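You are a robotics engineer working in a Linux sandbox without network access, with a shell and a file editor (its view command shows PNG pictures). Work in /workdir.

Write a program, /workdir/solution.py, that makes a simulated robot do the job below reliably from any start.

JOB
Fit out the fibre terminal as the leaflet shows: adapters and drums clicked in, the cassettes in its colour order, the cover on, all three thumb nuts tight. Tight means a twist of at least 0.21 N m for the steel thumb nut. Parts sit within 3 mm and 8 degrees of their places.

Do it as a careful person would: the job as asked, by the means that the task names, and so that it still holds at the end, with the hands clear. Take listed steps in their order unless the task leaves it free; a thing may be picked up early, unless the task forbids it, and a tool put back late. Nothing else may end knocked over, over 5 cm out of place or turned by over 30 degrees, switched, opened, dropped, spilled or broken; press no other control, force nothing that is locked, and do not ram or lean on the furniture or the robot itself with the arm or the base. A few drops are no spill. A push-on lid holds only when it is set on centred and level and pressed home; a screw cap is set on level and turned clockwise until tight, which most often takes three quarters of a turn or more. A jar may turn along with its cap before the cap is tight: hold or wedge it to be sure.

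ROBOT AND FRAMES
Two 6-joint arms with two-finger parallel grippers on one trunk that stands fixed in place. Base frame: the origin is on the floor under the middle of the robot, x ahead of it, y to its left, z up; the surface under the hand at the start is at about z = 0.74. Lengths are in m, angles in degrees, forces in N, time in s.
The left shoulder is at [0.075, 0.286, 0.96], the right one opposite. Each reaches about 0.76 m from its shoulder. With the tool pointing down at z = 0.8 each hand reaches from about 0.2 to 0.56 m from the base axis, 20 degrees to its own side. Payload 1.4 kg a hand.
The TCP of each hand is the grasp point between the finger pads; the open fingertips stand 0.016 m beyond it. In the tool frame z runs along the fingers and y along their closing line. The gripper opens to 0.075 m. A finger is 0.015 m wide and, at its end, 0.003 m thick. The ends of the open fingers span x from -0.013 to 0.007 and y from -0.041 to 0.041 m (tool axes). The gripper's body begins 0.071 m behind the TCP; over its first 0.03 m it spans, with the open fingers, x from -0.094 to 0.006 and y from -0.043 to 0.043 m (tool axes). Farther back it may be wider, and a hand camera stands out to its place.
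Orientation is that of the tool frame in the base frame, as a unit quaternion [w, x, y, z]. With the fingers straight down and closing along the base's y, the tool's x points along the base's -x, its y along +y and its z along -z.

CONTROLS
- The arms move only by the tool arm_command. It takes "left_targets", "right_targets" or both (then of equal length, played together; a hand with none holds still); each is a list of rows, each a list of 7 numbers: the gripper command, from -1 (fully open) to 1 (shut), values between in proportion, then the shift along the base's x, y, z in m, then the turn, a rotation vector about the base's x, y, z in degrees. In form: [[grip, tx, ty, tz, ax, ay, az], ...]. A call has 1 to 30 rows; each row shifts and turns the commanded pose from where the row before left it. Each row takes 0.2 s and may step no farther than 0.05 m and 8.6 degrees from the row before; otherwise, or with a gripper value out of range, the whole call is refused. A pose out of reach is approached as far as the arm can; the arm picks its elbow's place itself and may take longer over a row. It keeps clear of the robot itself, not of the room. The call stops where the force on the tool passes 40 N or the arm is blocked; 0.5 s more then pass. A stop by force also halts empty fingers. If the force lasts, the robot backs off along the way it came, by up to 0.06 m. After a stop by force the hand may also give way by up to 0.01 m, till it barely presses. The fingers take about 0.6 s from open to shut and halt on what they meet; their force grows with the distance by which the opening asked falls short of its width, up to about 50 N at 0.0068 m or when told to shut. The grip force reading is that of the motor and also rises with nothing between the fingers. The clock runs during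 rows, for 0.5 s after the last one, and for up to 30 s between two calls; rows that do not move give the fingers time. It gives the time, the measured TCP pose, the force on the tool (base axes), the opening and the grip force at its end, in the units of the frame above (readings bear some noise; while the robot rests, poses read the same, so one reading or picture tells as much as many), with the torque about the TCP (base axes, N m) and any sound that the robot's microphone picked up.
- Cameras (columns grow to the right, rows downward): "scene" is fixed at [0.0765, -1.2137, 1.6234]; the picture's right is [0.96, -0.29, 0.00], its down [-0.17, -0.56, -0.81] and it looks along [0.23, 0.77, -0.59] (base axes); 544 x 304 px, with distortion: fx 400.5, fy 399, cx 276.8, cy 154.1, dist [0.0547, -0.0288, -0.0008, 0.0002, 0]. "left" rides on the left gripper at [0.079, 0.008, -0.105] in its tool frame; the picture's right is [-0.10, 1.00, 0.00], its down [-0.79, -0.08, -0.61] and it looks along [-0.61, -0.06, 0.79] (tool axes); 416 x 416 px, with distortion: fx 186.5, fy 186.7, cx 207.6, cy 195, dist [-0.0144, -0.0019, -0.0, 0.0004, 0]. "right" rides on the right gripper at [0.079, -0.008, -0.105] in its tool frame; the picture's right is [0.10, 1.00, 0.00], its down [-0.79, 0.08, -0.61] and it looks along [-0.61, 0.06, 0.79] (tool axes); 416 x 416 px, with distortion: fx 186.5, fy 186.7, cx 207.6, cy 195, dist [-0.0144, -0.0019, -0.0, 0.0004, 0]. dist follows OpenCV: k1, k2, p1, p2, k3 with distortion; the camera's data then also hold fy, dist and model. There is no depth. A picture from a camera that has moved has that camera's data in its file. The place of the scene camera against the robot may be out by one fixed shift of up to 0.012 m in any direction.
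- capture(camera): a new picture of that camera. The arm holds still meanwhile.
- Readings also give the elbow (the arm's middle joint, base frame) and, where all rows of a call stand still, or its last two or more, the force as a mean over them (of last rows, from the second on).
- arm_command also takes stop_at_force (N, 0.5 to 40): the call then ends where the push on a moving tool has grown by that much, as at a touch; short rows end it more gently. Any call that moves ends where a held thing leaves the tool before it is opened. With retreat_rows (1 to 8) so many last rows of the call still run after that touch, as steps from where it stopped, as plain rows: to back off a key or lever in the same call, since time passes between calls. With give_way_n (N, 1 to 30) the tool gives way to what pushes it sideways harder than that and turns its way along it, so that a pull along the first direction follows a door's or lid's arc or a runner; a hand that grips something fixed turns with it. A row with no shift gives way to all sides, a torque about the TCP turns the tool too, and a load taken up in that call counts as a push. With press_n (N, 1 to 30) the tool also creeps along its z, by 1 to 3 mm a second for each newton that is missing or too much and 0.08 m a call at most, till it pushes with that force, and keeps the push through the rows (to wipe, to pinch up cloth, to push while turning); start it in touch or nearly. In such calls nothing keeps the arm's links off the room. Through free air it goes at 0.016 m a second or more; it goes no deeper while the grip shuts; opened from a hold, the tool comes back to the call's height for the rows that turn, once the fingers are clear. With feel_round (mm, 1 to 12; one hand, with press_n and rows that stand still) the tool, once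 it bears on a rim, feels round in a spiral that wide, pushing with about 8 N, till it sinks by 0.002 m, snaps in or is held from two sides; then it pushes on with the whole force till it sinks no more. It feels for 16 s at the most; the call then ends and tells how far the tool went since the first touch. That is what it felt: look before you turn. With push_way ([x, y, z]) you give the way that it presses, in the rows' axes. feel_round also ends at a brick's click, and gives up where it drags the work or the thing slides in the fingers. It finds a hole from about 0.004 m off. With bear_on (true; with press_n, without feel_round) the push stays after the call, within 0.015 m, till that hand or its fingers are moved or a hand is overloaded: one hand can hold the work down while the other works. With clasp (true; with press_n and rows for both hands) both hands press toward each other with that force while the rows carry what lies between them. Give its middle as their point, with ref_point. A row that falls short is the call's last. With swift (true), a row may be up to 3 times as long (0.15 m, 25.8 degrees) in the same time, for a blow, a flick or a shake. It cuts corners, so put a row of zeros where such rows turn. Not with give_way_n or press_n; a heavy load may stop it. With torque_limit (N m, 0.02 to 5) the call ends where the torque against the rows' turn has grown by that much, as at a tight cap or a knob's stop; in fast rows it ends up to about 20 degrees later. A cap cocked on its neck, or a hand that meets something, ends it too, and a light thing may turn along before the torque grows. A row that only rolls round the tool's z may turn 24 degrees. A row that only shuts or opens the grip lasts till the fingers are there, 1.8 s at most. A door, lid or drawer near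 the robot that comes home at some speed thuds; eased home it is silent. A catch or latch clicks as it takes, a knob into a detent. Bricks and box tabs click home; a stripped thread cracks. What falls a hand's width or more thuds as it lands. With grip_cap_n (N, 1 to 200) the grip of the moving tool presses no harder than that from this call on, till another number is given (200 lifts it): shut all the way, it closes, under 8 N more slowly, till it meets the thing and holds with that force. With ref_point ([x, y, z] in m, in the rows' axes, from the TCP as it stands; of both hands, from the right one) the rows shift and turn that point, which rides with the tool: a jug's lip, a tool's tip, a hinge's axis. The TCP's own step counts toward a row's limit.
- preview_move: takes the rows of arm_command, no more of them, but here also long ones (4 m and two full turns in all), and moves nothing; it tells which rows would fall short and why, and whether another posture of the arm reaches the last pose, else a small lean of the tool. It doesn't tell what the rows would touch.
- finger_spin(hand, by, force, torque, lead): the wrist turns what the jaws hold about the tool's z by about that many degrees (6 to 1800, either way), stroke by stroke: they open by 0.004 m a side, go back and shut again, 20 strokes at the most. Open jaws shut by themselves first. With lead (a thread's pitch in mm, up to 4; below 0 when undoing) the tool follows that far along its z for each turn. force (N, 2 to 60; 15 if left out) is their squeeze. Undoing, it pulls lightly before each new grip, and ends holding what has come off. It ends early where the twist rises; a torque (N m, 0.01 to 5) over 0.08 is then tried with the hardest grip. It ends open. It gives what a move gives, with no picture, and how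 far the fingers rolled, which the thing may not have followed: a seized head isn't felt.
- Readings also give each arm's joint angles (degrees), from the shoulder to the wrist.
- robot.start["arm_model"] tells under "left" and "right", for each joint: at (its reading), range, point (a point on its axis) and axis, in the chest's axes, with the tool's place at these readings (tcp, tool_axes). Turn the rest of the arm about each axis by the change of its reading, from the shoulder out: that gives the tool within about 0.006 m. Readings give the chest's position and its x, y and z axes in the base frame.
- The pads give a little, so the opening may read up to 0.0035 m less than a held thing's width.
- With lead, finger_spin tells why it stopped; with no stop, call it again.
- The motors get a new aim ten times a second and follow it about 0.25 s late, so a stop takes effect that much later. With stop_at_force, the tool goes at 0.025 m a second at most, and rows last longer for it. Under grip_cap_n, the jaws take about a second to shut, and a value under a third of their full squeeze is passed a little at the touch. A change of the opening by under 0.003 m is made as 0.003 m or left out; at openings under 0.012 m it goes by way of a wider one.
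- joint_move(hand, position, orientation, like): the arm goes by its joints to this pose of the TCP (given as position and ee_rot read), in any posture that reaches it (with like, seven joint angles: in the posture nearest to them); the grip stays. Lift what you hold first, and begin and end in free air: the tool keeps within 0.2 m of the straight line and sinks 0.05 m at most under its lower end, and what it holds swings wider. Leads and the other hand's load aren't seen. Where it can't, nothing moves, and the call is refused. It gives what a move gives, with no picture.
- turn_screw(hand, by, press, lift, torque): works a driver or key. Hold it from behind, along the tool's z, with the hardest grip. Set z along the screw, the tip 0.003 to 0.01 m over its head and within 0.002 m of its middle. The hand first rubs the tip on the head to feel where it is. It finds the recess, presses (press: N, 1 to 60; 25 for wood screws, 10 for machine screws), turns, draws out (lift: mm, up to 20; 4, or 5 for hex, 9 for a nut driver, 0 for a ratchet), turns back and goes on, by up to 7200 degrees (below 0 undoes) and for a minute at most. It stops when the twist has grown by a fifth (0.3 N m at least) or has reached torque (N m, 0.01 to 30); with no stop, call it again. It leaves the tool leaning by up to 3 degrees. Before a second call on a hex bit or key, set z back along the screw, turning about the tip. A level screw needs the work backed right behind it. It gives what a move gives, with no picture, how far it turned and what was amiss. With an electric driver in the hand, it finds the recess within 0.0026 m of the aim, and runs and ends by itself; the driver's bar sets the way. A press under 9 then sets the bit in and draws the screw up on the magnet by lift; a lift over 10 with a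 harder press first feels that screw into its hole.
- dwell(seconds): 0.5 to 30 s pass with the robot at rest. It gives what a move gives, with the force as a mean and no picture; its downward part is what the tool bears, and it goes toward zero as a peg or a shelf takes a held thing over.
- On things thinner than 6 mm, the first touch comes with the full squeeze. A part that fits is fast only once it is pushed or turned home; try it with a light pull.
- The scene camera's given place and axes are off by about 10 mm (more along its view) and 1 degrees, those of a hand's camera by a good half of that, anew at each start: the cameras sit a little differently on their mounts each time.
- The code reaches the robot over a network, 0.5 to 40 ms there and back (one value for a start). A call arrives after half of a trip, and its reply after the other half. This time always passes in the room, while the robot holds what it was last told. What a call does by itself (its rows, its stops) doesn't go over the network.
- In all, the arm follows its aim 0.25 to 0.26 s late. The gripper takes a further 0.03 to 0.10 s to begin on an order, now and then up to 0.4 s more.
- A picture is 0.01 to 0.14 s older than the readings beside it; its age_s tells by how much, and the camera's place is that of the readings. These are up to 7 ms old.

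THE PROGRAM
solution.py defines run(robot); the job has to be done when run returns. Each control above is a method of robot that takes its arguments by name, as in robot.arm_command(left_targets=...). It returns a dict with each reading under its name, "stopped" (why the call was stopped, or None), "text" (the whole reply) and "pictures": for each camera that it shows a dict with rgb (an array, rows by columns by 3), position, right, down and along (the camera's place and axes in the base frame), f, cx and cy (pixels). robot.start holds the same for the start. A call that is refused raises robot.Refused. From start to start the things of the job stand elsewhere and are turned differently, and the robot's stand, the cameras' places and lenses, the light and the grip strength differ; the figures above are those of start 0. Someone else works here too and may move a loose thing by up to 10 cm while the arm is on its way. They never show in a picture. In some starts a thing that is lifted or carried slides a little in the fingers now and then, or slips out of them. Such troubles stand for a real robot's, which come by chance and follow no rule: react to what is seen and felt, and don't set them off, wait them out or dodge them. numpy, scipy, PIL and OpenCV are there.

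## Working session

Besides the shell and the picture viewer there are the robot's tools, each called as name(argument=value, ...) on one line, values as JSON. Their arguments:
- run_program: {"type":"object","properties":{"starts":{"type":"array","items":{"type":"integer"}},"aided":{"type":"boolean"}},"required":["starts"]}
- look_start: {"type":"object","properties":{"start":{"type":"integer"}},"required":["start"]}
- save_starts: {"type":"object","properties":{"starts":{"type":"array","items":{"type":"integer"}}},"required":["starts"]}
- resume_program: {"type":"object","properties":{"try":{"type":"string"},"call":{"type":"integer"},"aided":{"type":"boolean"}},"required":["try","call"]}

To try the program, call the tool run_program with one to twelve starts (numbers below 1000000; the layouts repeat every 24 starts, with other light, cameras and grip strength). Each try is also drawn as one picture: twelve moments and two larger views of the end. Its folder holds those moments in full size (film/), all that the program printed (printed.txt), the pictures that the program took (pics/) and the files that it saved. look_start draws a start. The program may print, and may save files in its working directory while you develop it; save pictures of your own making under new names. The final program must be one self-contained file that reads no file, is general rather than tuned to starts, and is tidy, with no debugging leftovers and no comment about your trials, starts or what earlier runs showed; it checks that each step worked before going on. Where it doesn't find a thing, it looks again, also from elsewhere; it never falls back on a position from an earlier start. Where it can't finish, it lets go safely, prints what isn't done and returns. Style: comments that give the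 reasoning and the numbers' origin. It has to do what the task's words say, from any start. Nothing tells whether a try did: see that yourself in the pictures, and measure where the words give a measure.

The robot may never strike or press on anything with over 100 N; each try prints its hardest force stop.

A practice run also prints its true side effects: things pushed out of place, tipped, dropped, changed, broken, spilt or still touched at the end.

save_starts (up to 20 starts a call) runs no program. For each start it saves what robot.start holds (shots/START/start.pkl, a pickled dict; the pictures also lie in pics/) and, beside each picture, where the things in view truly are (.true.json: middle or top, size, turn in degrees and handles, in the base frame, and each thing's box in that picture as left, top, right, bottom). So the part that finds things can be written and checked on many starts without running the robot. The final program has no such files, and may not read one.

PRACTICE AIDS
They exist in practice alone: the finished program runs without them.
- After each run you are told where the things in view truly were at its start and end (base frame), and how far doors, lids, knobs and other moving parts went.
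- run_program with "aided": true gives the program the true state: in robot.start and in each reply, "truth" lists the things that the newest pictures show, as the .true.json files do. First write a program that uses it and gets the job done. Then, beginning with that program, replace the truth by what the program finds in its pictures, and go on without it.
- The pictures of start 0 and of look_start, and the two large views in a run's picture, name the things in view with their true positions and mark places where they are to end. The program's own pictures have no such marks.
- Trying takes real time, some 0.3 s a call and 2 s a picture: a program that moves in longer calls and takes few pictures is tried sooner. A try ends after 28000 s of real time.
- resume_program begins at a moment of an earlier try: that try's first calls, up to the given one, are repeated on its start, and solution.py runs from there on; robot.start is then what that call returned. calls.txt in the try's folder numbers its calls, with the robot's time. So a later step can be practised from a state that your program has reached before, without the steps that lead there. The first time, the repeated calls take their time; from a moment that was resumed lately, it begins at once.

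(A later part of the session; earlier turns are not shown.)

run_program(starts=[265,266,267,268,269,270,271,272,273,274,275,276], aided=true)

```text
start 265: the program ran to its end; ended at 2992 s after 2022 calls; force stops 0; side effects: none; picture: runs/022_start265/film.png
truly, at the start (base frame, m): terminal housing middle [0.555, -0.015, 0.777], turned -90.0 degrees; splitter cartridge middle [0.432, 0.301, 0.746], turned -176.0 degrees; blue splice cassette middle [0.55, 0.314, 0.744], turned -94.0 degrees; orange splice cassette middle [0.683, 0.215, 0.744], turned -87.0 degrees; green splice cassette middle [0.527, 0.19, 0.744], turned 90.0 degrees; brown splice cassette middle [0.662, 0.385, 0.744], turned -54.0 degrees; desiccant capsule middle [0.374, -0.285, 0.755], turned 34.0 degrees; cable grommet middle [0.447, -0.329, 0.751], turned 121.0 degrees; cable grommet middle [0.402, -0.4, 0.751], turned -132.0 degrees; cable grommet middle [0.425, -0.258, 0.751], turned -126.0 degrees; clear cover middle [0.598, -0.361, 0.768], turned -85.0 degrees; single adapter middle [0.451, 0.18, 0.745], turned -87.0 degrees; twin adapter middle [0.398, 0.237, 0.753], turned -93.0 degrees; twin adapter middle [0.395, 0.178, 0.753], turned -90.0 degrees; twin adapter middle [0.395, 0.092, 0.753], turned -90.0 degrees; twin adapter middle [0.395, 0.041, 0.753], turned -90.0 degrees
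truly, at the end (base frame, m): terminal housing middle [0.502, -0.077, 0.777], turned -48.0 degrees; splitter cartridge middle [0.585, -0.08, 0.756], turned -137.0 degrees; blue splice cassette middle [0.5, -0.004, 0.748], turned -48.0 degrees; orange splice cassette middle [0.501, -0.004, 0.757], turned -48.0 degrees; green splice cassette middle [0.501, -0.004, 0.766], turned 132.0 degrees; brown splice cassette middle [0.501, -0.004, 0.775], turned -48.0 degrees; desiccant capsule middle [0.497, -0.082, 0.759], turned 90.0 degrees; cable grommet middle [0.447, -0.329, 0.751], turned 121.0 degrees; cable grommet middle [0.402, -0.4, 0.751], turned -132.0 degrees; cable grommet middle [0.425, -0.258, 0.751], turned -126.0 degrees; clear cover middle [0.599, -0.366, 0.768], turned -84.0 degrees; single adapter middle [0.41, -0.057, 0.763], turned 132.0 degrees; twin adapter middle [0.457, -0.109, 0.763], turned -48.0 degrees; twin adapter middle [0.432, -0.08, 0.763], turned -48.0 degrees; twin adapter middle [0.482, -0.137, 0.763], turned -48.0 degrees; twin adapter middle [0.508, -0.165, 0.763], turned -48.0 degrees
2992 ['right drum', 'grommet 1', 'grommet 2', 'grommet 3', 'cover', 'left cover nut', 'right cover nut']

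start 266: the program ran to its end; ended at 3023 s after 1944 calls; force stops 0; side effects: none; picture: runs/022_start266/film.png
truly, at the start (base frame, m): terminal housing middle [0.576, 0.001, 0.777], turned 3.0 degrees; splitter cartridge middle [0.484, 0.17, 0.746], turned 164.0 degrees; blue splice cassette middle [0.418, 0.478, 0.744], turned 24.0 degrees; orange splice cassette middle [0.578, 0.21, 0.744], turned -86.0 degrees; green splice cassette middle [0.706, 0.362, 0.744], turned -101.0 degrees; brown splice cassette middle [0.597, 0.4, 0.744], turned -63.0 degrees; desiccant capsule middle [0.415, -0.462, 0.755], turned 35.0 degrees; cable grommet middle [0.438, -0.326, 0.751], turned -125.0 degrees; cable grommet middle [0.508, -0.447, 0.751], turned 82.0 degrees; cable grommet middle [0.361, -0.212, 0.751], turned -90.0 degrees; clear cover middle [0.593, -0.269, 0.768], turned -86.0 degrees; single adapter middle [0.395, 0.183, 0.753], turned -90.0 degrees; twin adapter middle [0.467, 0.281, 0.745], turned -80.0 degrees; twin adapter middle [0.395, 0.249, 0.753], turned -87.0 degrees; twin adapter middle [0.395, 0.142, 0.753], turned -90.0 degrees; twin adapter middle [0.388, 0.079, 0.753], turned -109.0 degrees
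truly, at the end (base frame, m): terminal housing middle [0.514, 0.017, 0.777], turned -96.0 degrees; splitter cartridge middle [0.554, -0.05, 0.756], turned -96.0 degrees; cable grommet middle [0.411, 0.028, 0.763], turned -96.0 degrees; cable grommet middle [0.419, 0.098, 0.763], turned -97.0 degrees; cable grommet middle [0.403, -0.041, 0.763], turned -96.0 degrees; clear cover middle [0.514, 0.017, 0.802], turned 84.0 degrees; twin adapter middle [0.455, -0.008, 0.763], turned 84.0 degrees; twin adapter middle [0.451, -0.046, 0.763], turned -96.0 degrees; twin adapter middle [0.46, 0.029, 0.763], turned 84.0 degrees; twin adapter middle [0.464, 0.067, 0.763], turned 84.0 degrees; slack drum middle [0.499, -0.044, 0.755], turned -105.0 degrees; steel thumb nut middle [0.373, -0.088, 0.747], turned 50.0 degrees; steel thumb nut middle [0.501, -0.095, 0.814], turned -89.0 degrees
3023 ['left cover nut']

start 267: the program ran to its end; ended at 2428 s after 1485 calls; force stops 0; side effects: none; picture: runs/022_start267/film.png
truly, at the start (base frame, m): terminal housing middle [0.512, -0.018, 0.777], turned -86.0 degrees; splitter cartridge middle [0.424, 0.214, 0.746], turned 100.0 degrees; blue splice cassette middle [0.704, 0.18, 0.744], turned 94.0 degrees; orange splice cassette middle [0.618, 0.199, 0.744], turned 74.0 degrees; green splice cassette middle [0.518, 0.259, 0.744], turned -89.0 degrees; brown splice cassette middle [0.717, 0.404, 0.744], turned 58.0 degrees; desiccant capsule middle [0.5, -0.503, 0.755], turned -166.0 degrees; cable grommet middle [0.323, -0.388, 0.751], turned 11.0 degrees; cable grommet middle [0.35, -0.502, 0.751], turned -155.0 degrees; cable grommet middle [0.342, -0.34, 0.751], turned -130.0 degrees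; clear cover middle [0.498, -0.307, 0.768], turned -89.0 degrees; single adapter middle [0.345, 0.133, 0.753], turned -90.0 degrees; twin adapter middle [0.337, 0.275, 0.749], turned -66.0 degrees; twin adapter middle [0.344, 0.185, 0.753], turned -100.0 degrees; twin adapter middle [0.345, 0.092, 0.753], turned -90.0 degrees; twin adapter middle [0.345, 0.041, 0.753], turned -90.0 degrees
truly, at the end (base frame, m): terminal housing middle [0.48, 0.013, 0.777], turned -86.0 degrees; splitter cartridge middle [0.531, -0.046, 0.756], turned -86.0 degrees; blue splice cassette middle [0.523, 0.071, 0.748], turned 94.0 degrees; orange splice cassette middle [0.523, 0.072, 0.757], turned 94.0 degrees; green splice cassette middle [0.523, 0.071, 0.766], turned -86.0 degrees; brown splice cassette middle [0.522, 0.071, 0.775], turned -86.0 degrees; desiccant capsule middle [0.472, 0.012, 0.759], turned -101.0 degrees; cable grommet middle [0.372, 0.076, 0.763], turned 94.0 degrees; cable grommet middle [0.382, -0.064, 0.763], turned -86.0 degrees; cable grommet middle [0.377, 0.006, 0.763], turned -86.0 degrees; clear cover middle [0.48, 0.013, 0.802], turned 94.0 degrees; single adapter middle [0.42, 0.085, 0.763], turned -86.0 degrees; twin adapter middle [0.43, -0.06, 0.763], turned -86.0 degrees; twin adapter middle [0.427, -0.022, 0.763], turned -86.0 degrees; twin adapter middle [0.425, 0.016, 0.763], turned -86.0 degrees; twin adapter middle [0.422, 0.054, 0.763], turned -86.0 degrees
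2428 []

start 268: the program ran to its end; ended at 2892 s after 1883 calls; force stops 0; side effects: none; picture: runs/022_start268/film.png
truly, at the start (base frame, m): terminal housing middle [0.529, -0.012, 0.777], turned -90.0 degrees; splitter cartridge middle [0.513, 0.28, 0.746], turned -53.0 degrees; blue splice cassette middle [0.372, 0.399, 0.744], turned 12.0 degrees; orange splice cassette middle [0.61, 0.215, 0.744], turned -82.0 degrees; green splice cassette middle [0.502, 0.185, 0.744], turned 178.0 degrees; brown splice cassette middle [0.646, 0.503, 0.744], turned 174.0 degrees; desiccant capsule middle [0.383, -0.309, 0.755], turned 19.0 degrees; cable grommet middle [0.326, -0.153, 0.751], turned -5.0 degrees; cable grommet middle [0.338, -0.195, 0.751], turned 39.0 degrees; cable grommet middle [0.398, -0.432, 0.751], turned -83.0 degrees; clear cover middle [0.586, -0.362, 0.768], turned 85.0 degrees; single adapter middle [0.341, 0.189, 0.753], turned -87.0 degrees; twin adapter middle [0.335, 0.322, 0.749], turned -76.0 degrees; twin adapter middle [0.413, 0.289, 0.745], turned -96.0 degrees; twin adapter middle [0.4, 0.223, 0.745], turned -94.0 degrees; twin adapter middle [0.348, 0.116, 0.753], turned -82.0 degrees
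truly, at the end (base frame, m): terminal housing middle [0.474, 0.042, 0.777], turned -83.0 degrees; splitter cartridge middle [0.528, -0.014, 0.756], turned -83.0 degrees; orange splice cassette middle [0.515, 0.102, 0.757], turned -83.0 degrees; green splice cassette middle [0.515, 0.102, 0.766], turned 97.0 degrees; desiccant capsule middle [0.466, 0.041, 0.759], turned 55.0 degrees; cable grommet middle [0.379, -0.039, 0.763], turned 97.0 degrees; cable grommet middle [0.371, 0.03, 0.763], turned 96.0 degrees; clear cover middle [0.473, 0.043, 0.802], turned -83.0 degrees; twin adapter middle [0.427, -0.033, 0.763], turned 96.0 degrees; twin adapter middle [0.423, 0.004, 0.763], turned 96.0 degrees; twin adapter middle [0.418, 0.042, 0.763], turned -84.0 degrees; slack drum middle [0.473, -0.02, 0.755], turned -2.0 degrees; steel thumb nut middle [0.487, -0.07, 0.814], turned -44.0 degrees; steel thumb nut middle [0.371, -0.098, 0.747], turned 118.0 degrees
2892 ['left cover nut']

start 269: the program ran to its end; ended at 2671 s after 1765 calls; force stops 13, the hardest at 59 N; side effects: none; picture: runs/022_start269/film.png
truly, at the start (base frame, m): terminal housing middle [0.523, -0.073, 0.777], turned -93.0 degrees; splitter cartridge middle [0.442, 0.158, 0.746], turned -119.0 degrees; blue splice cassette middle [0.512, 0.448, 0.744], turned -103.0 degrees; orange splice cassette middle [0.609, 0.201, 0.744], turned -98.0 degrees; green splice cassette middle [0.53, 0.16, 0.744], turned -91.0 degrees; brown splice cassette middle [0.734, 0.305, 0.744], turned -58.0 degrees; desiccant capsule middle [0.37, -0.353, 0.755], turned 146.0 degrees; cable grommet middle [0.482, -0.286, 0.751], turned -4.0 degrees; cable grommet middle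 [0.318, -0.292, 0.751], turned -12.0 degrees; cable grommet middle [0.363, -0.534, 0.751], turned 72.0 degrees; clear cover middle [0.561, -0.481, 0.768], turned 163.0 degrees; single adapter middle [0.345, 0.083, 0.753], turned -90.0 degrees; twin adapter middle [0.346, 0.186, 0.753], turned -93.0 degrees; twin adapter middle [0.345, 0.128, 0.753], turned -90.0 degrees; twin adapter middle [0.345, 0.042, 0.753], turned -90.0 degrees; twin adapter middle [0.341, -0.117, 0.745], turned -118.0 degrees
truly, at the end (base frame, m): terminal housing middle [0.501, -0.009, 0.777], turned -98.0 degrees; splitter cartridge middle [0.539, -0.076, 0.756], turned -98.0 degrees; blue splice cassette middle [0.554, 0.039, 0.748], turned 82.0 degrees; orange splice cassette middle [0.554, 0.039, 0.757], turned -98.0 degrees; green splice cassette middle [0.555, 0.039, 0.766], turned 82.0 degrees; brown splice cassette middle [0.555, 0.039, 0.775], turned -98.0 degrees; desiccant capsule middle [0.493, -0.007, 0.759], turned 169.0 degrees; cable grommet middle [0.408, 0.075, 0.763], turned 82.0 degrees; cable grommet middle [0.399, 0.006, 0.763], turned 82.0 degrees; cable grommet middle [0.389, -0.063, 0.763], turned -98.0 degrees; clear cover middle [0.5, -0.008, 0.802], turned -98.0 degrees; single adapter middle [0.457, 0.074, 0.763], turned -98.0 degrees; twin adapter middle [0.437, -0.07, 0.763], turned -98.0 degrees; twin adapter middle [0.442, -0.032, 0.763], turned -98.0 degrees; twin adapter middle [0.447, 0.005, 0.763], turned -98.0 degrees; twin adapter middle [0.453, 0.043, 0.763], turned -98.0 degrees
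2670 ['left cover nut']

start 270: the program ran to its end; ended at 2436 s after 1855 calls; force stops 1, the hardest at 42 N; side effects: none; picture: runs/022_start270/film.png
truly, at the start (base frame, m): terminal housing middle [0.575, 0.018, 0.777], turned -91.0 degrees; splitter cartridge middle [0.489, 0.228, 0.746], turned -82.0 degrees; blue splice cassette middle [0.388, 0.362, 0.744], turned 75.0 degrees; orange splice cassette middle [0.639, 0.221, 0.744], turned -154.0 degrees; green splice cassette middle [0.753, 0.394, 0.744], turned 103.0 degrees; brown splice cassette middle [0.632, 0.358, 0.744], turned 68.0 degrees; desiccant capsule middle [0.448, -0.344, 0.755], turned 82.0 degrees; cable grommet middle [0.357, -0.077, 0.751], turned -102.0 degrees; cable grommet middle [0.411, -0.185, 0.751], turned 25.0 degrees; cable grommet middle [0.355, -0.316, 0.751], turned -94.0 degrees; clear cover middle [0.605, -0.34, 0.768], turned -96.0 degrees; single adapter middle [0.395, 0.133, 0.753], turned -90.0 degrees; twin adapter middle [0.399, 0.263, 0.752], turned -87.0 degrees; twin adapter middle [0.403, 0.192, 0.753], turned -90.0 degrees; twin adapter middle [0.395, 0.092, 0.753], turned -90.0 degrees; twin adapter middle [0.426, -0.034, 0.745], turned -80.0 degrees
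truly, at the end (base frame, m): terminal housing middle [0.513, 0.261, 0.777], turned -84.0 degrees; blue splice cassette middle [0.554, 0.32, 0.748], turned -84.0 degrees; orange splice cassette middle [0.554, 0.321, 0.757], turned 96.0 degrees; green splice cassette middle [0.555, 0.321, 0.766], turned 96.0 degrees; brown splice cassette middle [0.554, 0.321, 0.775], turned -84.0 degrees; desiccant capsule middle [0.505, 0.26, 0.759], turned 71.0 degrees; cable grommet middle [0.353, -0.146, 0.751], turned -100.0 degrees; cable grommet middle [0.411, -0.185, 0.751], turned 25.0 degrees; cable grommet middle [0.355, -0.316, 0.751], turned -94.0 degrees; clear cover middle [0.605, -0.34, 0.768], turned -96.0 degrees; single adapter middle [0.45, 0.331, 0.763], turned -84.0 degrees; twin adapter middle [0.457, 0.262, 0.763], turned 96.0 degrees; twin adapter middle [0.454, 0.3, 0.763], turned -85.0 degrees; twin adapter middle [0.465, 0.187, 0.763], turned -83.0 degrees; twin adapter middle [0.461, 0.224, 0.763], turned -83.0 degrees; slack drum middle [0.445, 0.452, 0.756], turned -93.0 degrees
2436 ['right drum', 'grommet 1', 'grommet 2', 'grommet 3', 'cover', 'left cover nut', 'right cover nut']

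start 271: the program ran to its end; ended at 1188 s after 848 calls; force stops 0; side effects: none; picture: runs/022_start271/film.png
truly, at the start (base frame, m): terminal housing middle [0.632, -0.079, 0.777], turned -91.0 degrees; splitter cartridge middle [0.478, 0.294, 0.746], turned 83.0 degrees; blue splice cassette middle [0.622, 0.303, 0.744], turned -144.0 degrees; orange splice cassette middle [0.764, 0.349, 0.744], turned 76.0 degrees; green splice cassette middle [0.634, 0.411, 0.744], turned 166.0 degrees; brown splice cassette middle [0.62, 0.136, 0.744], turned -90.0 degrees; desiccant capsule middle [0.409, -0.324, 0.755], turned -45.0 degrees; cable grommet middle [0.418, -0.188, 0.751], turned -143.0 degrees; cable grommet middle [0.427, -0.422, 0.751], turned -16.0 degrees; cable grommet middle [0.462, -0.194, 0.751], turned 98.0 degrees; clear cover middle [0.653, -0.37, 0.768], turned -90.0 degrees; single adapter middle [0.446, 0.086, 0.753], turned -87.0 degrees; twin adapter middle [0.512, 0.187, 0.745], turned -79.0 degrees; twin adapter middle [0.45, 0.137, 0.753], turned -90.0 degrees; twin adapter middle [0.445, 0.042, 0.753], turned -90.0 degrees; twin adapter middle [0.445, -0.009, 0.753], turned -90.0 degrees
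truly, at the end (base frame, m): terminal housing middle [0.622, -0.074, 0.777], turned -102.0 degrees; splitter cartridge middle [0.478, 0.294, 0.746], turned 83.0 degrees; blue splice cassette middle [0.622, 0.303, 0.744], turned -144.0 degrees; orange splice cassette middle [0.764, 0.349, 0.744], turned 76.0 degrees; green splice cassette middle [0.634, 0.411, 0.744], turned 166.0 degrees; brown splice cassette middle [0.62, 0.136, 0.744], turned -90.0 degrees; desiccant capsule middle [0.409, -0.324, 0.755], turned -45.0 degrees; cable grommet middle [0.418, -0.188, 0.751], turned -143.0 degrees; cable grommet middle [0.427, -0.422, 0.751], turned -16.0 degrees; cable grommet middle [0.443, -0.201, 0.751], turned 106.0 degrees; clear cover middle [0.653, -0.37, 0.768], turned -90.0 degrees; single adapter middle [0.584, 0.012, 0.763], turned -102.0 degrees; twin adapter middle [0.57, -0.056, 0.763], turned -102.0 degrees; twin adapter middle [0.578, -0.019, 0.763], turned -102.0 degrees; twin adapter middle [0.554, -0.13, 0.763], turned -102.0 degrees; twin adapter middle [0.418, -0.01, 0.748], turned -88.0 degrees
1188 ['adapter 4', 'splitter', 'blue cassette', 'orange cassette', 'green cassette', 'brown cassette', 'stack nut', 'capsule', 'left drum', 'right drum', 'grommet 1', 'grommet 2', 'grommet 3', 'cover', 'left cover nut', 'right cover nut']

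start 272: the program ran to its end; ended at 2250 s after 1398 calls; force stops 0; side effects: none; picture: runs/022_start272/film.png
truly, at the start (base frame, m): terminal housing middle [0.505, 0.035, 0.777], turned -90.0 degrees; splitter cartridge middle [0.375, 0.363, 0.746], turned 65.0 degrees; blue splice cassette middle [0.402, 0.516, 0.744], turned 93.0 degrees; orange splice cassette middle [0.572, 0.304, 0.744], turned -36.0 degrees; green splice cassette middle [0.429, 0.24, 0.744], turned 108.0 degrees; brown splice cassette middle [0.643, 0.513, 0.744], turned -161.0 degrees; desiccant capsule middle [0.36, -0.451, 0.755], turned 73.0 degrees; cable grommet middle [0.643, -0.138, 0.751], turned -138.0 degrees; cable grommet middle [0.303, -0.072, 0.751], turned -80.0 degrees; cable grommet middle [0.341, -0.322, 0.751], turned -13.0 degrees; clear cover middle [0.526, -0.331, 0.768], turned 1.0 degrees; single adapter middle [0.345, 0.183, 0.753], turned -90.0 degrees; twin adapter middle [0.345, 0.279, 0.753], turned -90.0 degrees; twin adapter middle [0.345, 0.228, 0.753], turned -90.0 degrees; twin adapter middle [0.345, 0.142, 0.753], turned -90.0 degrees; twin adapter middle [0.352, 0.041, 0.745], turned -83.0 degrees
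truly, at the end (base frame, m): terminal housing middle [0.475, 0.034, 0.777], turned -93.0 degrees; splitter cartridge middle [0.519, -0.031, 0.756], turned -93.0 degrees; blue splice cassette middle [0.525, 0.087, 0.748], turned -93.0 degrees; orange splice cassette middle [0.525, 0.086, 0.757], turned -93.0 degrees; green splice cassette middle [0.525, 0.087, 0.766], turned 86.0 degrees; brown splice cassette middle [0.525, 0.087, 0.775], turned 87.0 degrees; desiccant capsule middle [0.468, 0.034, 0.759], turned 64.0 degrees; cable grommet middle [0.368, -0.03, 0.763], turned -93.0 degrees; cable grommet middle [0.376, 0.11, 0.763], turned -93.0 degrees; cable grommet middle [0.373, 0.04, 0.763], turned 87.0 degrees; clear cover middle [0.476, 0.034, 0.802], turned 87.0 degrees; single adapter middle [0.425, 0.113, 0.763], turned -93.0 degrees; twin adapter middle [0.416, -0.032, 0.763], turned -94.0 degrees; twin adapter middle [0.419, 0.006, 0.763], turned -93.0 degrees; twin adapter middle [0.421, 0.044, 0.763], turned -94.0 degrees; twin adapter middle [0.423, 0.082, 0.763], turned -93.0 degrees
2250 []

start 273: the program ran to its end; ended at 2621 s after 1838 calls; force stops 0; side effects: ft base is still touched; picture: runs/022_start273/film.png
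truly, at the start (base frame, m): terminal housing middle [0.578, -0.007, 0.777], turned 90.0 degrees; splitter cartridge middle [0.475, 0.2, 0.746], turned -129.0 degrees; blue splice cassette middle [0.515, 0.482, 0.744], turned 72.0 degrees; orange splice cassette middle [0.679, 0.2, 0.744], turned -91.0 degrees; green splice cassette middle [0.591, 0.212, 0.744], turned -94.0 degrees; brown splice cassette middle [0.732, 0.406, 0.744], turned 110.0 degrees; desiccant capsule middle [0.359, -0.35, 0.755], turned -152.0 degrees; cable grommet middle [0.381, -0.431, 0.751], turned 33.0 degrees; cable grommet middle [0.406, -0.351, 0.751], turned 68.0 degrees; cable grommet middle [0.366, -0.172, 0.751], turned -139.0 degrees; clear cover middle [0.58, -0.376, 0.768], turned 72.0 degrees; single adapter middle [0.395, 0.133, 0.753], turned -90.0 degrees; twin adapter middle [0.394, 0.233, 0.753], turned -94.0 degrees; twin adapter middle [0.395, 0.178, 0.753], turned -90.0 degrees; twin adapter middle [0.395, 0.092, 0.753], turned -90.0 degrees; twin adapter middle [0.395, 0.041, 0.753], turned -90.0 degrees
truly, at the end (base frame, m): terminal housing middle [0.352, -0.407, 0.866], turned -116.0 degrees; splitter cartridge middle [0.333, -0.476, 0.828], turned 64.0 degrees; blue splice cassette middle [0.379, -0.37, 0.802], turned -116.0 degrees; orange splice cassette middle [0.385, -0.373, 0.808], turned -116.0 degrees; green splice cassette middle [0.392, -0.374, 0.814], turned 64.0 degrees; brown splice cassette middle [0.398, -0.377, 0.82], turned -116.0 degrees; desiccant capsule middle [0.335, -0.399, 0.86], turned 40.0 degrees; cable grommet middle [0.319, -0.299, 0.923], turned -116.0 degrees; cable grommet middle [0.289, -0.361, 0.935], turned -116.0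 degrees; cable grommet middle [0.276, -0.398, 0.918], turned -109.0 degrees; clear cover middle [0.58, -0.376, 0.768], turned 72.0 degrees; single adapter middle [0.346, -0.314, 0.886], turned 64.0 degrees; twin adapter middle [0.283, -0.442, 0.911], turned 64.0 degrees; twin adapter middle [0.299, -0.409, 0.905], turned 64.0 degrees; twin adapter middle [0.316, -0.375, 0.898], turned 64.0 degrees; twin adapter middle [0.332, -0.342, 0.891], turned 64.0 degrees
2621 ['grommet 3', 'cover', 'left cover nut', 'right cover nut']

start 274: the program ran to its end; ended at 1467 s after 1072 calls; force stops 0; side effects: none; picture: runs/022_start274/film.png
truly, at the start (base frame, m): terminal housing middle [0.561, 0.003, 0.777], turned -85.0 degrees; splitter cartridge middle [0.416, 0.382, 0.746], turned -117.0 degrees; blue splice cassette middle [0.526, 0.429, 0.744], turned 105.0 degrees; orange splice cassette middle [0.641, 0.261, 0.744], turned -82.0 degrees; green splice cassette middle [0.527, 0.297, 0.744], turned 4.0 degrees; brown splice cassette middle [0.672, 0.464, 0.744], turned 49.0 degrees; desiccant capsule middle [0.368, 0.0, 0.755], turned -63.0 degrees; cable grommet middle [0.446, -0.362, 0.751], turned 148.0 degrees; cable grommet middle [0.382, -0.335, 0.751], turned -77.0 degrees; cable grommet middle [0.378, -0.174, 0.751], turned -124.0 degrees; clear cover middle [0.714, -0.321, 0.768], turned 178.0 degrees; single adapter middle [0.395, 0.183, 0.753], turned -90.0 degrees; twin adapter middle [0.396, 0.293, 0.753], turned -95.0 degrees; twin adapter middle [0.395, 0.228, 0.753], turned -90.0 degrees; twin adapter middle [0.395, 0.141, 0.753], turned -89.0 degrees; twin adapter middle [0.395, 0.057, 0.752], turned -92.0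 degrees
truly, at the end (base frame, m): terminal housing middle [0.464, -0.089, 0.777], turned -57.0 degrees; splitter cartridge middle [0.538, -0.116, 0.756], turned 123.0 degrees; blue splice cassette middle [0.474, -0.017, 0.748], turned -57.0 degrees; orange splice cassette middle [0.475, -0.017, 0.757], turned -57.0 degrees; green splice cassette middle [0.475, -0.017, 0.766], turned -57.0 degrees; brown splice cassette middle [0.474, -0.018, 0.775], turned -57.0 degrees; desiccant capsule middle [0.457, -0.093, 0.759], turned -164.0 degrees; cable grommet middle [0.339, -0.085, 0.763], turned 123.0 degrees; cable grommet middle [0.415, -0.203, 0.763], turned -57.0 degrees; cable grommet middle [0.377, -0.144, 0.763], turned 123.0 degrees; clear cover middle [0.714, -0.321, 0.768], turned 178.0 degrees; single adapter middle [0.377, -0.054, 0.763], turned -57.0 degrees; twin adapter middle [0.435, -0.145, 0.763], turned 123.0 degrees; twin adapter middle [0.414, -0.113, 0.763], turned -57.0 degrees; twin adapter middle [0.394, -0.081, 0.763], turned -57.0 degrees; twin adapter middle [0.455, -0.177, 0.763], turned 123.0 degrees
1467 ['cover', 'left cover nut', 'right cover nut']

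start 275: the program ran to its end; ended at 2559 s after 1568 calls; force stops 0; side effects: none; picture: runs/022_start275/film.png
truly, at the start (base frame, m): terminal housing middle [0.591, -0.058, 0.777], turned -81.0 degrees; splitter cartridge middle [0.381, 0.298, 0.746], turned -5.0 degrees; blue splice cassette middle [0.573, 0.296, 0.744], turned -99.0 degrees; orange splice cassette middle [0.769, 0.252, 0.744], turned 1.0 degrees; green splice cassette middle [0.556, 0.159, 0.744], turned -91.0 degrees; brown splice cassette middle [0.752, 0.37, 0.744], turned -105.0 degrees; desiccant capsule middle [0.414, -0.39, 0.755], turned -172.0 degrees; cable grommet middle [0.411, -0.234, 0.751], turned -165.0 degrees; cable grommet middle [0.443, -0.48, 0.751], turned 48.0 degrees; cable grommet middle [0.447, -0.341, 0.751], turned 155.0 degrees; clear cover middle [0.599, -0.392, 0.768], turned -90.0 degrees; single adapter middle [0.391, 0.14, 0.753], turned -88.0 degrees; twin adapter middle [0.388, 0.213, 0.752], turned -82.0 degrees; twin adapter middle [0.477, 0.128, 0.745], turned -65.0 degrees; twin adapter middle [0.395, 0.042, 0.753], turned -90.0 degrees; twin adapter middle [0.4, -0.02, 0.753], turned -80.0 degrees
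truly, at the end (base frame, m): terminal housing middle [0.445, -0.151, 0.777], turned 4.0 degrees; splitter cartridge middle [0.503, -0.1, 0.756], turned -176.0 degrees; blue splice cassette middle [0.387, -0.108, 0.748], turned -176.0 degrees; orange splice cassette middle [0.386, -0.109, 0.757], turned 5.0 degrees; green splice cassette middle [0.387, -0.109, 0.766], turned 5.0 degrees; brown splice cassette middle [0.387, -0.109, 0.775], turned -176.0 degrees; desiccant capsule middle [0.446, -0.159, 0.759], turned -48.0 degrees; cable grommet middle [0.384, -0.26, 0.763], turned -176.0 degrees; cable grommet middle [0.523, -0.249, 0.763], turned 4.0 degrees; cable grommet middle [0.453, -0.254, 0.763], turned -176.0 degrees; clear cover middle [0.446, -0.151, 0.802], turned 4.0 degrees; single adapter middle [0.374, -0.212, 0.763], turned 4.0 degrees; twin adapter middle [0.443, -0.207, 0.763], turned 4.0 degrees; twin adapter middle [0.405, -0.21, 0.763], turned 4.0 degrees; twin adapter middle [0.519, -0.201, 0.763], turned -176.0 degrees; twin adapter middle [0.481, -0.204, 0.763], turned -176.0 degrees
2559 []

start 276: the program ran to its end; ended at 2263 s after 1215 calls; force stops 1, the hardest at 40 N; side effects: ft base on the floor; picture: runs/022_start276/film.png
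truly, at the start (base frame, m): terminal housing middle [0.572, 0.006, 0.777], turned -175.0 degrees; splitter cartridge middle [0.433, 0.335, 0.746], turned -87.0 degrees; blue splice cassette middle [0.457, 0.497, 0.744], turned 101.0 degrees; orange splice cassette middle [0.689, 0.227, 0.744], turned -104.0 degrees; green splice cassette middle [0.563, 0.235, 0.744], turned -114.0 degrees; brown splice cassette middle [0.801, 0.289, 0.744], turned 76.0 degrees; desiccant capsule middle [0.421, -0.239, 0.755], turned 62.0 degrees; cable grommet middle [0.627, -0.163, 0.751], turned 169.0 degrees; cable grommet middle [0.459, -0.201, 0.751], turned 180.0 degrees; cable grommet middle [0.362, -0.315, 0.751], turned 179.0 degrees; clear cover middle [0.6, -0.325, 0.768], turned -87.0 degrees; single adapter middle [0.394, 0.184, 0.753], turned -90.0 degrees; twin adapter middle [0.399, 0.232, 0.753], turned -98.0 degrees; twin adapter middle [0.456, 0.18, 0.745], turned -86.0 degrees; twin adapter middle [0.395, 0.092, 0.753], turned -90.0 degrees; twin adapter middle [0.395, 0.003, 0.75], turned -88.0 degrees
truly, at the end (base frame, m): splitter cartridge middle [0.433, 0.335, 0.746], turned -87.0 degrees; blue splice cassette middle [0.457, 0.497, 0.744], turned 101.0 degrees; orange splice cassette middle [0.689, 0.227, 0.744], turned -104.0 degrees; green splice cassette middle [0.563, 0.235, 0.744], turned -114.0 degrees; brown splice cassette middle [0.801, 0.289, 0.744], turned 76.0 degrees; desiccant capsule middle [0.421, -0.239, 0.755], turned 62.0 degrees; cable grommet middle [0.627, -0.163, 0.751], turned 169.0 degrees; cable grommet middle [0.409, -0.181, 0.751], turned 180.0 degrees; cable grommet middle [0.362, -0.315, 0.751], turned 179.0 degrees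; clear cover middle [0.6, -0.325, 0.768], turned -87.0 degrees; slack drum middle [0.599, 0.368, 0.751], turned 102.0 degrees; slack drum middle [0.673, 0.375, 0.751], turned 117.0 degrees; steel thumb nut middle [0.499, -0.157, 0.747], turned -99.0 degrees; steel thumb nut middle [0.345, 0.354, 0.747], turned -52.0 degrees; steel thumb nut middle [0.455, -0.338, 0.747], turned -143.0 degrees
2263 ['adapter 1', 'splitter', 'blue cassette', 'orange cassette', 'green cassette', 'brown cassette', 'stack nut', 'capsule', 'left drum', 'right drum', 'grommet 1', 'grommet 2', 'grommet 3', 'cover', 'left cover nut', 'right cover nut']
```

```bash
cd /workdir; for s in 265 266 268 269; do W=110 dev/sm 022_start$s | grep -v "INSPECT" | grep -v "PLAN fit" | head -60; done
```

```text
== 022_start265
[159s c93 p28] TROUBLE the green adapter is not where it was
[180s c103 p31] TROUBLE the green adapter is not where it was
[214s c120 p36] TROUBLE the green adapter is not where it was
[499s c346 p83] TROUBLE the green adapter is not to be seen
[554s c387 p96] TROUBLE the green adapter is not where it was
[607s c431 p104] PLAN place [545 -28 -91 0 0] -> [465 -68 -71 0 0] 640.2 all 7000
[607s c431 p104] PLAN stage thumb nut right 8 [392 -50 0 0 0] -> [342 -225 0 0 0] 0.96
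[640s c458 p109] PLAN slide right 16 7 7
[659s c473 p112] PLAN place [517 -83 -82 0 0] -> [469 -83 -72 0 0] 172.71 all 7000
[659s c473 p112] PLAN slide right 16 4 4
[681s c489 p115] PLAN place [520 -91 -81 0 0] -> [472 -91 -81 0 0] 58.68 all 7000
[681s c489 p115] PLAN slide right 16 4 4
[701s c504 p118] PLAN stage splitter left 16 [430 297 3 0 0] -> [467 75 0 0 0] 11.35
[787s c570 p130] PLAN stage blue cassette left 16 [551 307 -95 0 0] -> [467 75 0 0 0] 15.13
[872s c633 p142] PLAN place [516 -103 -87 0 0] -> [468 -43 -67 0 0] 121.29 all 7000
[872s c633 p142] PLAN slide left 16 4 4
[901s c649 p145] PLAN rake orange cassette left [681 203 -89 0 0] [-118.2 65.1 0.] 154 -3.26
[1016s c738 p162] PLAN rake brown cassette left [665 374 -56 0 0] [-134. -16.5 0.] 162 -3.96
[1085s c790 p172] PLAN place [555 -31 -60 0 0] -> [475 -51 -60 0 0] 99.14 all 7000
[1085s c790 p172] PLAN slide right 16 6 6
[1114s c806 p175] PLAN place [538 -62 -71 0 0] -> [474 -42 -61 0 0] 94.54 all 7000
[1114s c806 p175] PLAN slide right 16 5 5
[1135s c822 p178] PLAN place [541 -57 -69 0 0] -> [477 -37 -59 0 0] 93.93 all 7000
[1135s c822 p178] PLAN slide right 16 5 5
[1157s c837 p181] PLAN place [545 -51 -66 0 0] -> [465 -51 -66 0 0] 94.41 all 7000
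[1157s c837 p181] PLAN slide right 16 6 6
[1178s c852 p184] PLAN place [525 -80 -78 0 0] -> [477 -40 -58 0 0] 96.84 all 7000
[1178s c852 p184] PLAN slide left 16 4 4
[1205s c868 p187] PLAN place [556 -28 -58 0 0] -> [476 -48 -58 0 0] 99.38 all 7000
[1205s c868 p187] PLAN slide right 0 6 6
[1233s c884 p190] PLAN place [542 -59 -68 0 0] -> [478 -39 -58 0 0] 92.32 all 7000
[1233s c884 p190] PLAN slide right 16 5 5
[1253s c899 p193] PLAN place [546 -52 -66 0 0] -> [466 -52 -66 0 0] 93.71 all 7000
[1253s c899 p193] PLAN slide right 16 6 6
[1277s c914 p196] PLAN place [527 -81 -77 0 0] -> [479 -81 -67 0 0] 74.59 all 7000
[1277s c914 p196] PLAN slide right 0 4 4
[1304s c930 p199] PLAN place [529 -89 -75 0 0] -> [465 -49 -65 0 0] 108.28 all 7000
[1304s c930 p199] PLAN slide left 16 5 5
[1333s c946 p202] PLAN place [547 -50 -65 0 0] -> [483 -50 -55 0 0] 86.34 all 7000
[1333s c946 p202] PLAN slide right 16 5 5
[1359s c962 p205] PLAN place [544 -55 -66 0 0] -> [480 -35 -56 0 0] 92.62 all 7000
[1359s c962 p205] PLAN slide left 0 5 5
[1384s c978 p208] PLAN place [553 -37 -59 0 0] -> [473 -37 -59 0 0] 94.8 all 7000
[1384s c978 p208] PLAN slide left 16 6 6
[1406s c994 p211] PLAN place [555 -36 -58 0 0] -> [475 -56 -68 0 0] 106.34 all 7000
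[1406s c994 p211] PLAN slide right 0 6 6
[1432s c1011 p214] PLAN place [521 -87 -79 0 0] -> [473 -47 -69 0 0] 89.04 all 7000
[1432s c1011 p214] PLAN slide left 16 4 4
[1458s c1027 p217] PLAN place [549 -49 -65 0 0] -> [469 -49 -65 0 0] 92.34 all 7000
[1458s c1027 p217] PLAN slide left 16 6 6
[1481s c1042 p220] PLAN place [535 -69 -72 0 0] -> [471 -49 -62 0 0] 94.49 all 7000
[1481s c1042 p220] PLAN slide right 16 5 5
[1508s c1058 p223] PLAN place [538 -63 -71 0 0] -> [458 -63 -71 0 0] 193.03 all 7000
[1508s c1058 p223] PLAN stage thumb nut left 8 [329 -59 0 0 0] -> [442 200 0 0 0] 1.2
[1548s c1087 p228] PLAN slide left 0 6 6
[1567s c1104 p231] PLAN place [528 -78 -77 0 0] -> [464 -78 -67 0 0] 87.06 all 7000
[1567s c1104 p231] PLAN slide right 0 5 5
[1594s c1121 p234] PLAN place [525 -92 -77 0 0] -> [461 -72 -67 0 0] 93.36 all 7000
[1594s c1121 p234] PLAN slide right 0 5 5
== 022_start266
[309s c224 p49] PLAN stage green adapter left 8 [468 269 -82 0 0] -> [370 -25 -90 0 0] 7.27
[462s c334 p70] TROUBLE the adapter 4 does not enter its guides
[542s c404 p83] PLAN stage green adapter left 8 [396 240 91 8 0] -> [370 -25 0 0 0] 8.21
[638s c476 p96] PLAN place [548 -33 1 0 0] -> [532 27 -9 0 0] 243.64 7000
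[638s c476 p96] PLAN stage splitter left 8 [484 163 -17 0 0] -> [470 250 90 0 0] 0.27
[679s c503 p101] PLAN slide left 16 4 4
[700s c522 p104] PLAN place [534 30 -9 0 0] -> [534 10 -19 0 0] 45.08 7000
[700s c522 p104] PLAN slide left 16 2 2
[798s c597 p118] TROUBLE the blue cassette is not where it was
[891s c675 p133] PLAN rake green cassette left [704 347 77 0 0] [-64.5 -62.7 0.] 146 -0.38
[914s c686 p135] PLAN rake green cassette left [647 292 74 0 0] [-135. 1.7 0.] 162 -3.08
[980s c735 p144] PLAN rake brown cassette left [588 398 -72 0 0] [-78.4 44.3 0.] 170 -1.63
[1412s c995 p188] PLAN stage drum left 28 [646 198 0 0 0] -> [420 -125 -75 0 0] 13.83
[1494s c1066 p200] PLAN place [530 13 -18 0 0] -> [514 13 -98 0 0] 308.21 all 7000
[1494s c1066 p200] PLAN slide left 16 11 11
[1726s c1249 p233] TROUBLE the cover cannot be taken as planned
[1726s c1249 p233] PLAN rake cover right [584 -285 93 0 0] [-67.2 -59.9 0.] 170 -1.06
[2171s c1439 p264] TROUBLE the thumb nut is not where it was
[2196s c1450 p266] TROUBLE the thumb nut is not where it was
[2220s c1460 p268] TROUBLE the thumb nut is not where it was
[2283s c1508 p283] TROUBLE the thumb nut is not to be seen
[2347s c1550 p296] TROUBLE the thumb nut is not where it was
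[2371s c1560 p298] TROUBLE the thumb nut is not where it was
[2394s c1570 p300] TROUBLE the thumb nut is not where it was
[2415s c1581 p303] TROUBLE the thumb nut is not to be seen
[2466s c1621 p316] TROUBLE the thumb nut is not where it was
[2489s c1631 p318] TROUBLE the thumb nut is not where it was
[2514s c1642 p320] TROUBLE the thumb nut is not where it was
[2535s c1653 p323] TROUBLE the thumb nut is not to be seen
[2585s c1694 p336] TROUBLE the thumb nut is not where it was
[2609s c1704 p338] TROUBLE the thumb nut is not where it was
[2633s c1714 p340] TROUBLE the thumb nut is not where it was
[2653s c1725 p343] TROUBLE the thumb nut is not to be seen
[2711s c1768 p356] TROUBLE the thumb nut is not where it was
[2734s c1778 p358] TROUBLE the thumb nut is not where it was
[2746s c1783 p359] PLAN stage thumb nut left 0 [366 -98 0 0 0] -> [545 275 75 0 0] 9.73
[2758s c1788 p360] TROUBLE the thumb nut is not where it was
[2779s c1799 p363] TROUBLE the thumb nut is not to be seen
[2833s c1841 p376] TROUBLE the thumb nut is not where it was
[2857s c1851 p378] TROUBLE the thumb nut is not where it was
[2880s c1861 p380] TROUBLE the thumb nut is not where it was
[2901s c1872 p383] TROUBLE the thumb nut is not to be seen
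[2952s c1912 p396] TROUBLE the thumb nut is not where it was
[2976s c1922 p398] TROUBLE the thumb nut is not where it was
[3000s c1932 p400] TROUBLE the thumb nut is not where it was
[3020s c1943 p403] TROUBLE the thumb nut is not to be seen
== 022_start268
[432s c312 p68] PLAN place [522 -4 -91 0 0] -> [474 36 -81 0 0] 450.74 all 7000
[432s c312 p68] PLAN stage green cassette left 8 [492 194 -3 0 0] -> [469 525 45 0 0] 2.73
[473s c339 p73] PLAN stage thumb nut left 8 [363 -14 0 0 0] -> [294 -25 45 0 0] 0.18
[504s c368 p78] PLAN slide left 0 4 4
[655s c493 p103] TROUBLE the orange cassette cannot be taken as planned
[655s c493 p103] PLAN stage orange cassette left 42 [604 221 -82 0 0] -> [519 300 -23 0 0] 15.35
[1434s c1035 p200] PLAN stage cover right 8 [576 -359 86 0 0] -> [544 -375 90 0 0] 10.45
[1565s c1136 p217] TROUBLE the thumb nut is not where it was
[1586s c1144 p219] TROUBLE the thumb nut is not where it was
[1608s c1153 p221] TROUBLE the thumb nut is not where it was
[2014s c1349 p259] TROUBLE the thumb nut is not to be seen
[2070s c1391 p272] TROUBLE the thumb nut is not where it was
[2094s c1401 p274] TROUBLE the thumb nut is not where it was
[2115s c1410 p276] TROUBLE the thumb nut is not where it was
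[2134s c1420 p279] TROUBLE the thumb nut is not to be seen
[2184s c1460 p292] TROUBLE the thumb nut is not where it was
[2203s c1468 p294] TROUBLE the thumb nut is not where it was
[2223s c1476 p296] TROUBLE the thumb nut is not where it was
[2241s c1486 p299] TROUBLE the thumb nut is not to be seen
[2292s c1526 p312] TROUBLE the thumb nut is not where it was
[2316s c1536 p314] TROUBLE the thumb nut is not where it was
[2337s c1545 p316] TROUBLE the thumb nut is not where it was
[2356s c1555 p319] TROUBLE the thumb nut is not to be seen
[2414s c1598 p332] TROUBLE the thumb nut is not where it was
[2438s c1608 p334] TROUBLE the thumb nut is not where it was
[2461s c1618 p336] TROUBLE the thumb nut is not where it was
[2482s c1629 p339] TROUBLE the thumb nut is not to be seen
[2533s c1670 p352] TROUBLE the thumb nut is not where it was
[2555s c1679 p354] TROUBLE the thumb nut is not where it was
[2578s c1689 p356] TROUBLE the thumb nut is not where it was
[2598s c1700 p359] TROUBLE the thumb nut is not to be seen
[2649s c1741 p372] TROUBLE the thumb nut is not where it was
[2672s c1751 p374] TROUBLE the thumb nut is not where it was
[2696s c1761 p376] TROUBLE the thumb nut is not where it was
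[2717s c1772 p379] TROUBLE the thumb nut is not to be seen
[2767s c1813 p392] TROUBLE the thumb nut is not where it was
[2789s c1822 p394] TROUBLE the thumb nut is not where it was
[2811s c1832 p396] TROUBLE the thumb nut is not where it was
[2830s c1842 p399] TROUBLE the thumb nut is not to be seen
[2886s c1882 p412] TROUBLE the thumb nut is not where it was
== 022_start269
[506s c394 p83] PLAN stage blue cassette left 8 [502 450 76 0 0] -> [419 125 -90 0 0] 7.03
[592s c460 p95] PLAN rake orange cassette right [600 203 82 0 0] [10.1 -43.9 0.] 130 3.54
[623s c475 p97] PLAN rake orange cassette left [616 161 82 0 0] [-37.1 129.8 0.] 162 -0.97
[645s c488 p99] PLAN stage orange cassette left 0 [598 291 -68 0 0] -> [419 150 68 0 0] 12.3
[730s c553 p111] PLAN stage green cassette left 8 [528 165 -92 0 0] -> [444 125 23 0 0] 8.17
[822s c623 p124] PLAN rake brown cassette left [723 307 -59 0 0] [-135. -1.5 0.] 146 -3.13
[853s c635 p126] PLAN stage brown cassette left 16 [589 305 -56 0 0] -> [419 125 -90 0 0] 11.92
[974s c735 p144] TROUBLE the housing is not where it was
[2059s c1382 p252] PLAN rake thumb nut left [329 -181 0 0 0] [-43.9 78.6 0.] 154 0.19
[2076s c1391 p253] TROUBLE the left arm: it did not get to its place
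[2076s c1391 p253] PLAN rake thumb nut left [328 -185 0 0 0] [-21.8 39.4 0.] 162 -0.14
[2085s c1399 p254] TROUBLE the left arm: it did not get to its place
[2085s c1399 p254] PLAN rake thumb nut left [328 -185 0 0 0] [-43.5 78.8 0.] 154 0.08
[2095s c1407 p255] TROUBLE the left arm: it did not get to its place
[2095s c1407 p255] PLAN rake thumb nut left [329 -185 0 0 0] [-43.6 78.7 0.] 154 0.12
[2103s c1415 p256] TROUBLE the left arm: it did not get to its place
[2103s c1415 p256] PLAN rake thumb nut left [329 -185 0 0 0] [-34. 29.5 0.] 162 2.13
[2112s c1423 p257] TROUBLE the left arm: it did not get to its place
[2112s c1423 p257] PLAN stage thumb nut left -8 [327 -186 0 0 0] -> [444 150 0 0 0] 16.26
[2118s c1428 p258] TROUBLE the thumb nut is not where it was
[2130s c1433 p259] PLAN stage thumb nut left -8 [325 -183 0 0 0] -> [494 100 60 0 0] 13.7
[2147s c1443 p261] TROUBLE the thumb nut is not where it was
[2159s c1448 p262] PLAN stage thumb nut left -8 [325 -183 0 0 0] -> [419 100 0 0 0] 13.42
[2175s c1458 p264] TROUBLE the thumb nut is not where it was
[2243s c1507 p279] TROUBLE the thumb nut is not to be seen
[2293s c1545 p291] PLAN stage thumb nut left -8 [327 -182 0 0 0] -> [419 150 0 0 0] 15.54
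[2313s c1554 p293] TROUBLE the thumb nut is not where it was
[2325s c1559 p294] PLAN stage thumb nut left -8 [325 -183 0 0 0] -> [519 100 75 0 0] 14.54
[2341s c1568 p296] TROUBLE the thumb nut is not where it was
[2353s c1573 p297] PLAN stage thumb nut left -8 [325 -184 0 0 0] -> [444 125 0 0 0] 15.44
[2369s c1583 p299] TROUBLE the thumb nut is not where it was
[2391s c1594 p302] PLAN stage thumb nut right -8 [363 -245 0 0 0] -> [369 -325 0 0 0] 11.51
[2395s c1597 p303] TROUBLE the thumb nut is not where it was
[2408s c1606 p306] TROUBLE the thumb nut is not to be seen
[2451s c1644 p318] PLAN stage thumb nut left -8 [324 -183 0 0 0] -> [519 175 75 0 0] 15.22
[2464s c1651 p320] TROUBLE the thumb nut is not where it was
[2476s c1656 p321] PLAN stage thumb nut left -8 [325 -183 0 0 0] -> [469 100 45 0 0] 14.48
[2492s c1665 p323] TROUBLE the thumb nut is not where it was
[2504s c1670 p324] PLAN stage thumb nut left -8 [325 -184 0 0 0] -> [419 150 0 0 0] 14.07
[2521s c1680 p326] TROUBLE the thumb nut is not where it was
[2537s c1688 p328] PLAN stage thumb nut right 22 [615 -236 0 0 0] -> [544 -350 0 0 0] 11.64
[2542s c1691 p329] TROUBLE the thumb nut is not where it was
[2562s c1704 p333] TROUBLE the thumb nut is not where it was
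[2566s c1707 p334] PLAN place [457 -107 -98 0 0] -> [489 -7 -98 0 0] 142.79 all 2964
[2566s c1707 p334] PLAN slide right 22 6 6
[2595s c1724 p337] PLAN stage thumb nut right 16 [573 -222 0 0 0] -> [469 -350 0 0 0] 2.44
[2602s c1727 p338] TROUBLE the thumb nut is not where it was
[2608s c1730 p339] PLAN stage thumb nut left 0 [336 -54 0 0 0] -> [494 225 0 0 0] 8.4
[2619s c1734 p340] TROUBLE the thumb nut cannot be taken as planned
[2619s c1734 p340] PLAN stage thumb nut right -8 [340 -27 0 0 0] -> [294 -100 75 0 0] 12.43
[2648s c1753 p343] TROUBLE the right arm: stopped in row 4 (right hand): the force on the tool passed its limi
[2650s c1754 p343] TROUBLE the right arm: stopped in row 5 (right hand): the force on the tool passed its limi
[2652s c1755 p343] TROUBLE the right arm: stopped in row 5 (right hand): the force on the tool passed its limi
[2654s c1756 p343] TROUBLE the right arm: stopped in row 5 (right hand): the force on the tool passed its limi
[2656s c1757 p343] TROUBLE the right arm: stopped in row 5 (right hand): the force on the tool passed its limi
[2658s c1758 p343] TROUBLE the right arm: stopped in row 5 (right hand): the force on the tool passed its limi
[2660s c1759 p343] TROUBLE the right arm: stopped in row 5 (right hand): the force on the tool passed its limi
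[2662s c1760 p343] TROUBLE the right arm: stopped in row 5 (right hand): the force on the tool passed its limi
[2664s c1761 p343] TROUBLE the right arm: stopped in row 5 (right hand): the force on the tool passed its limi
```

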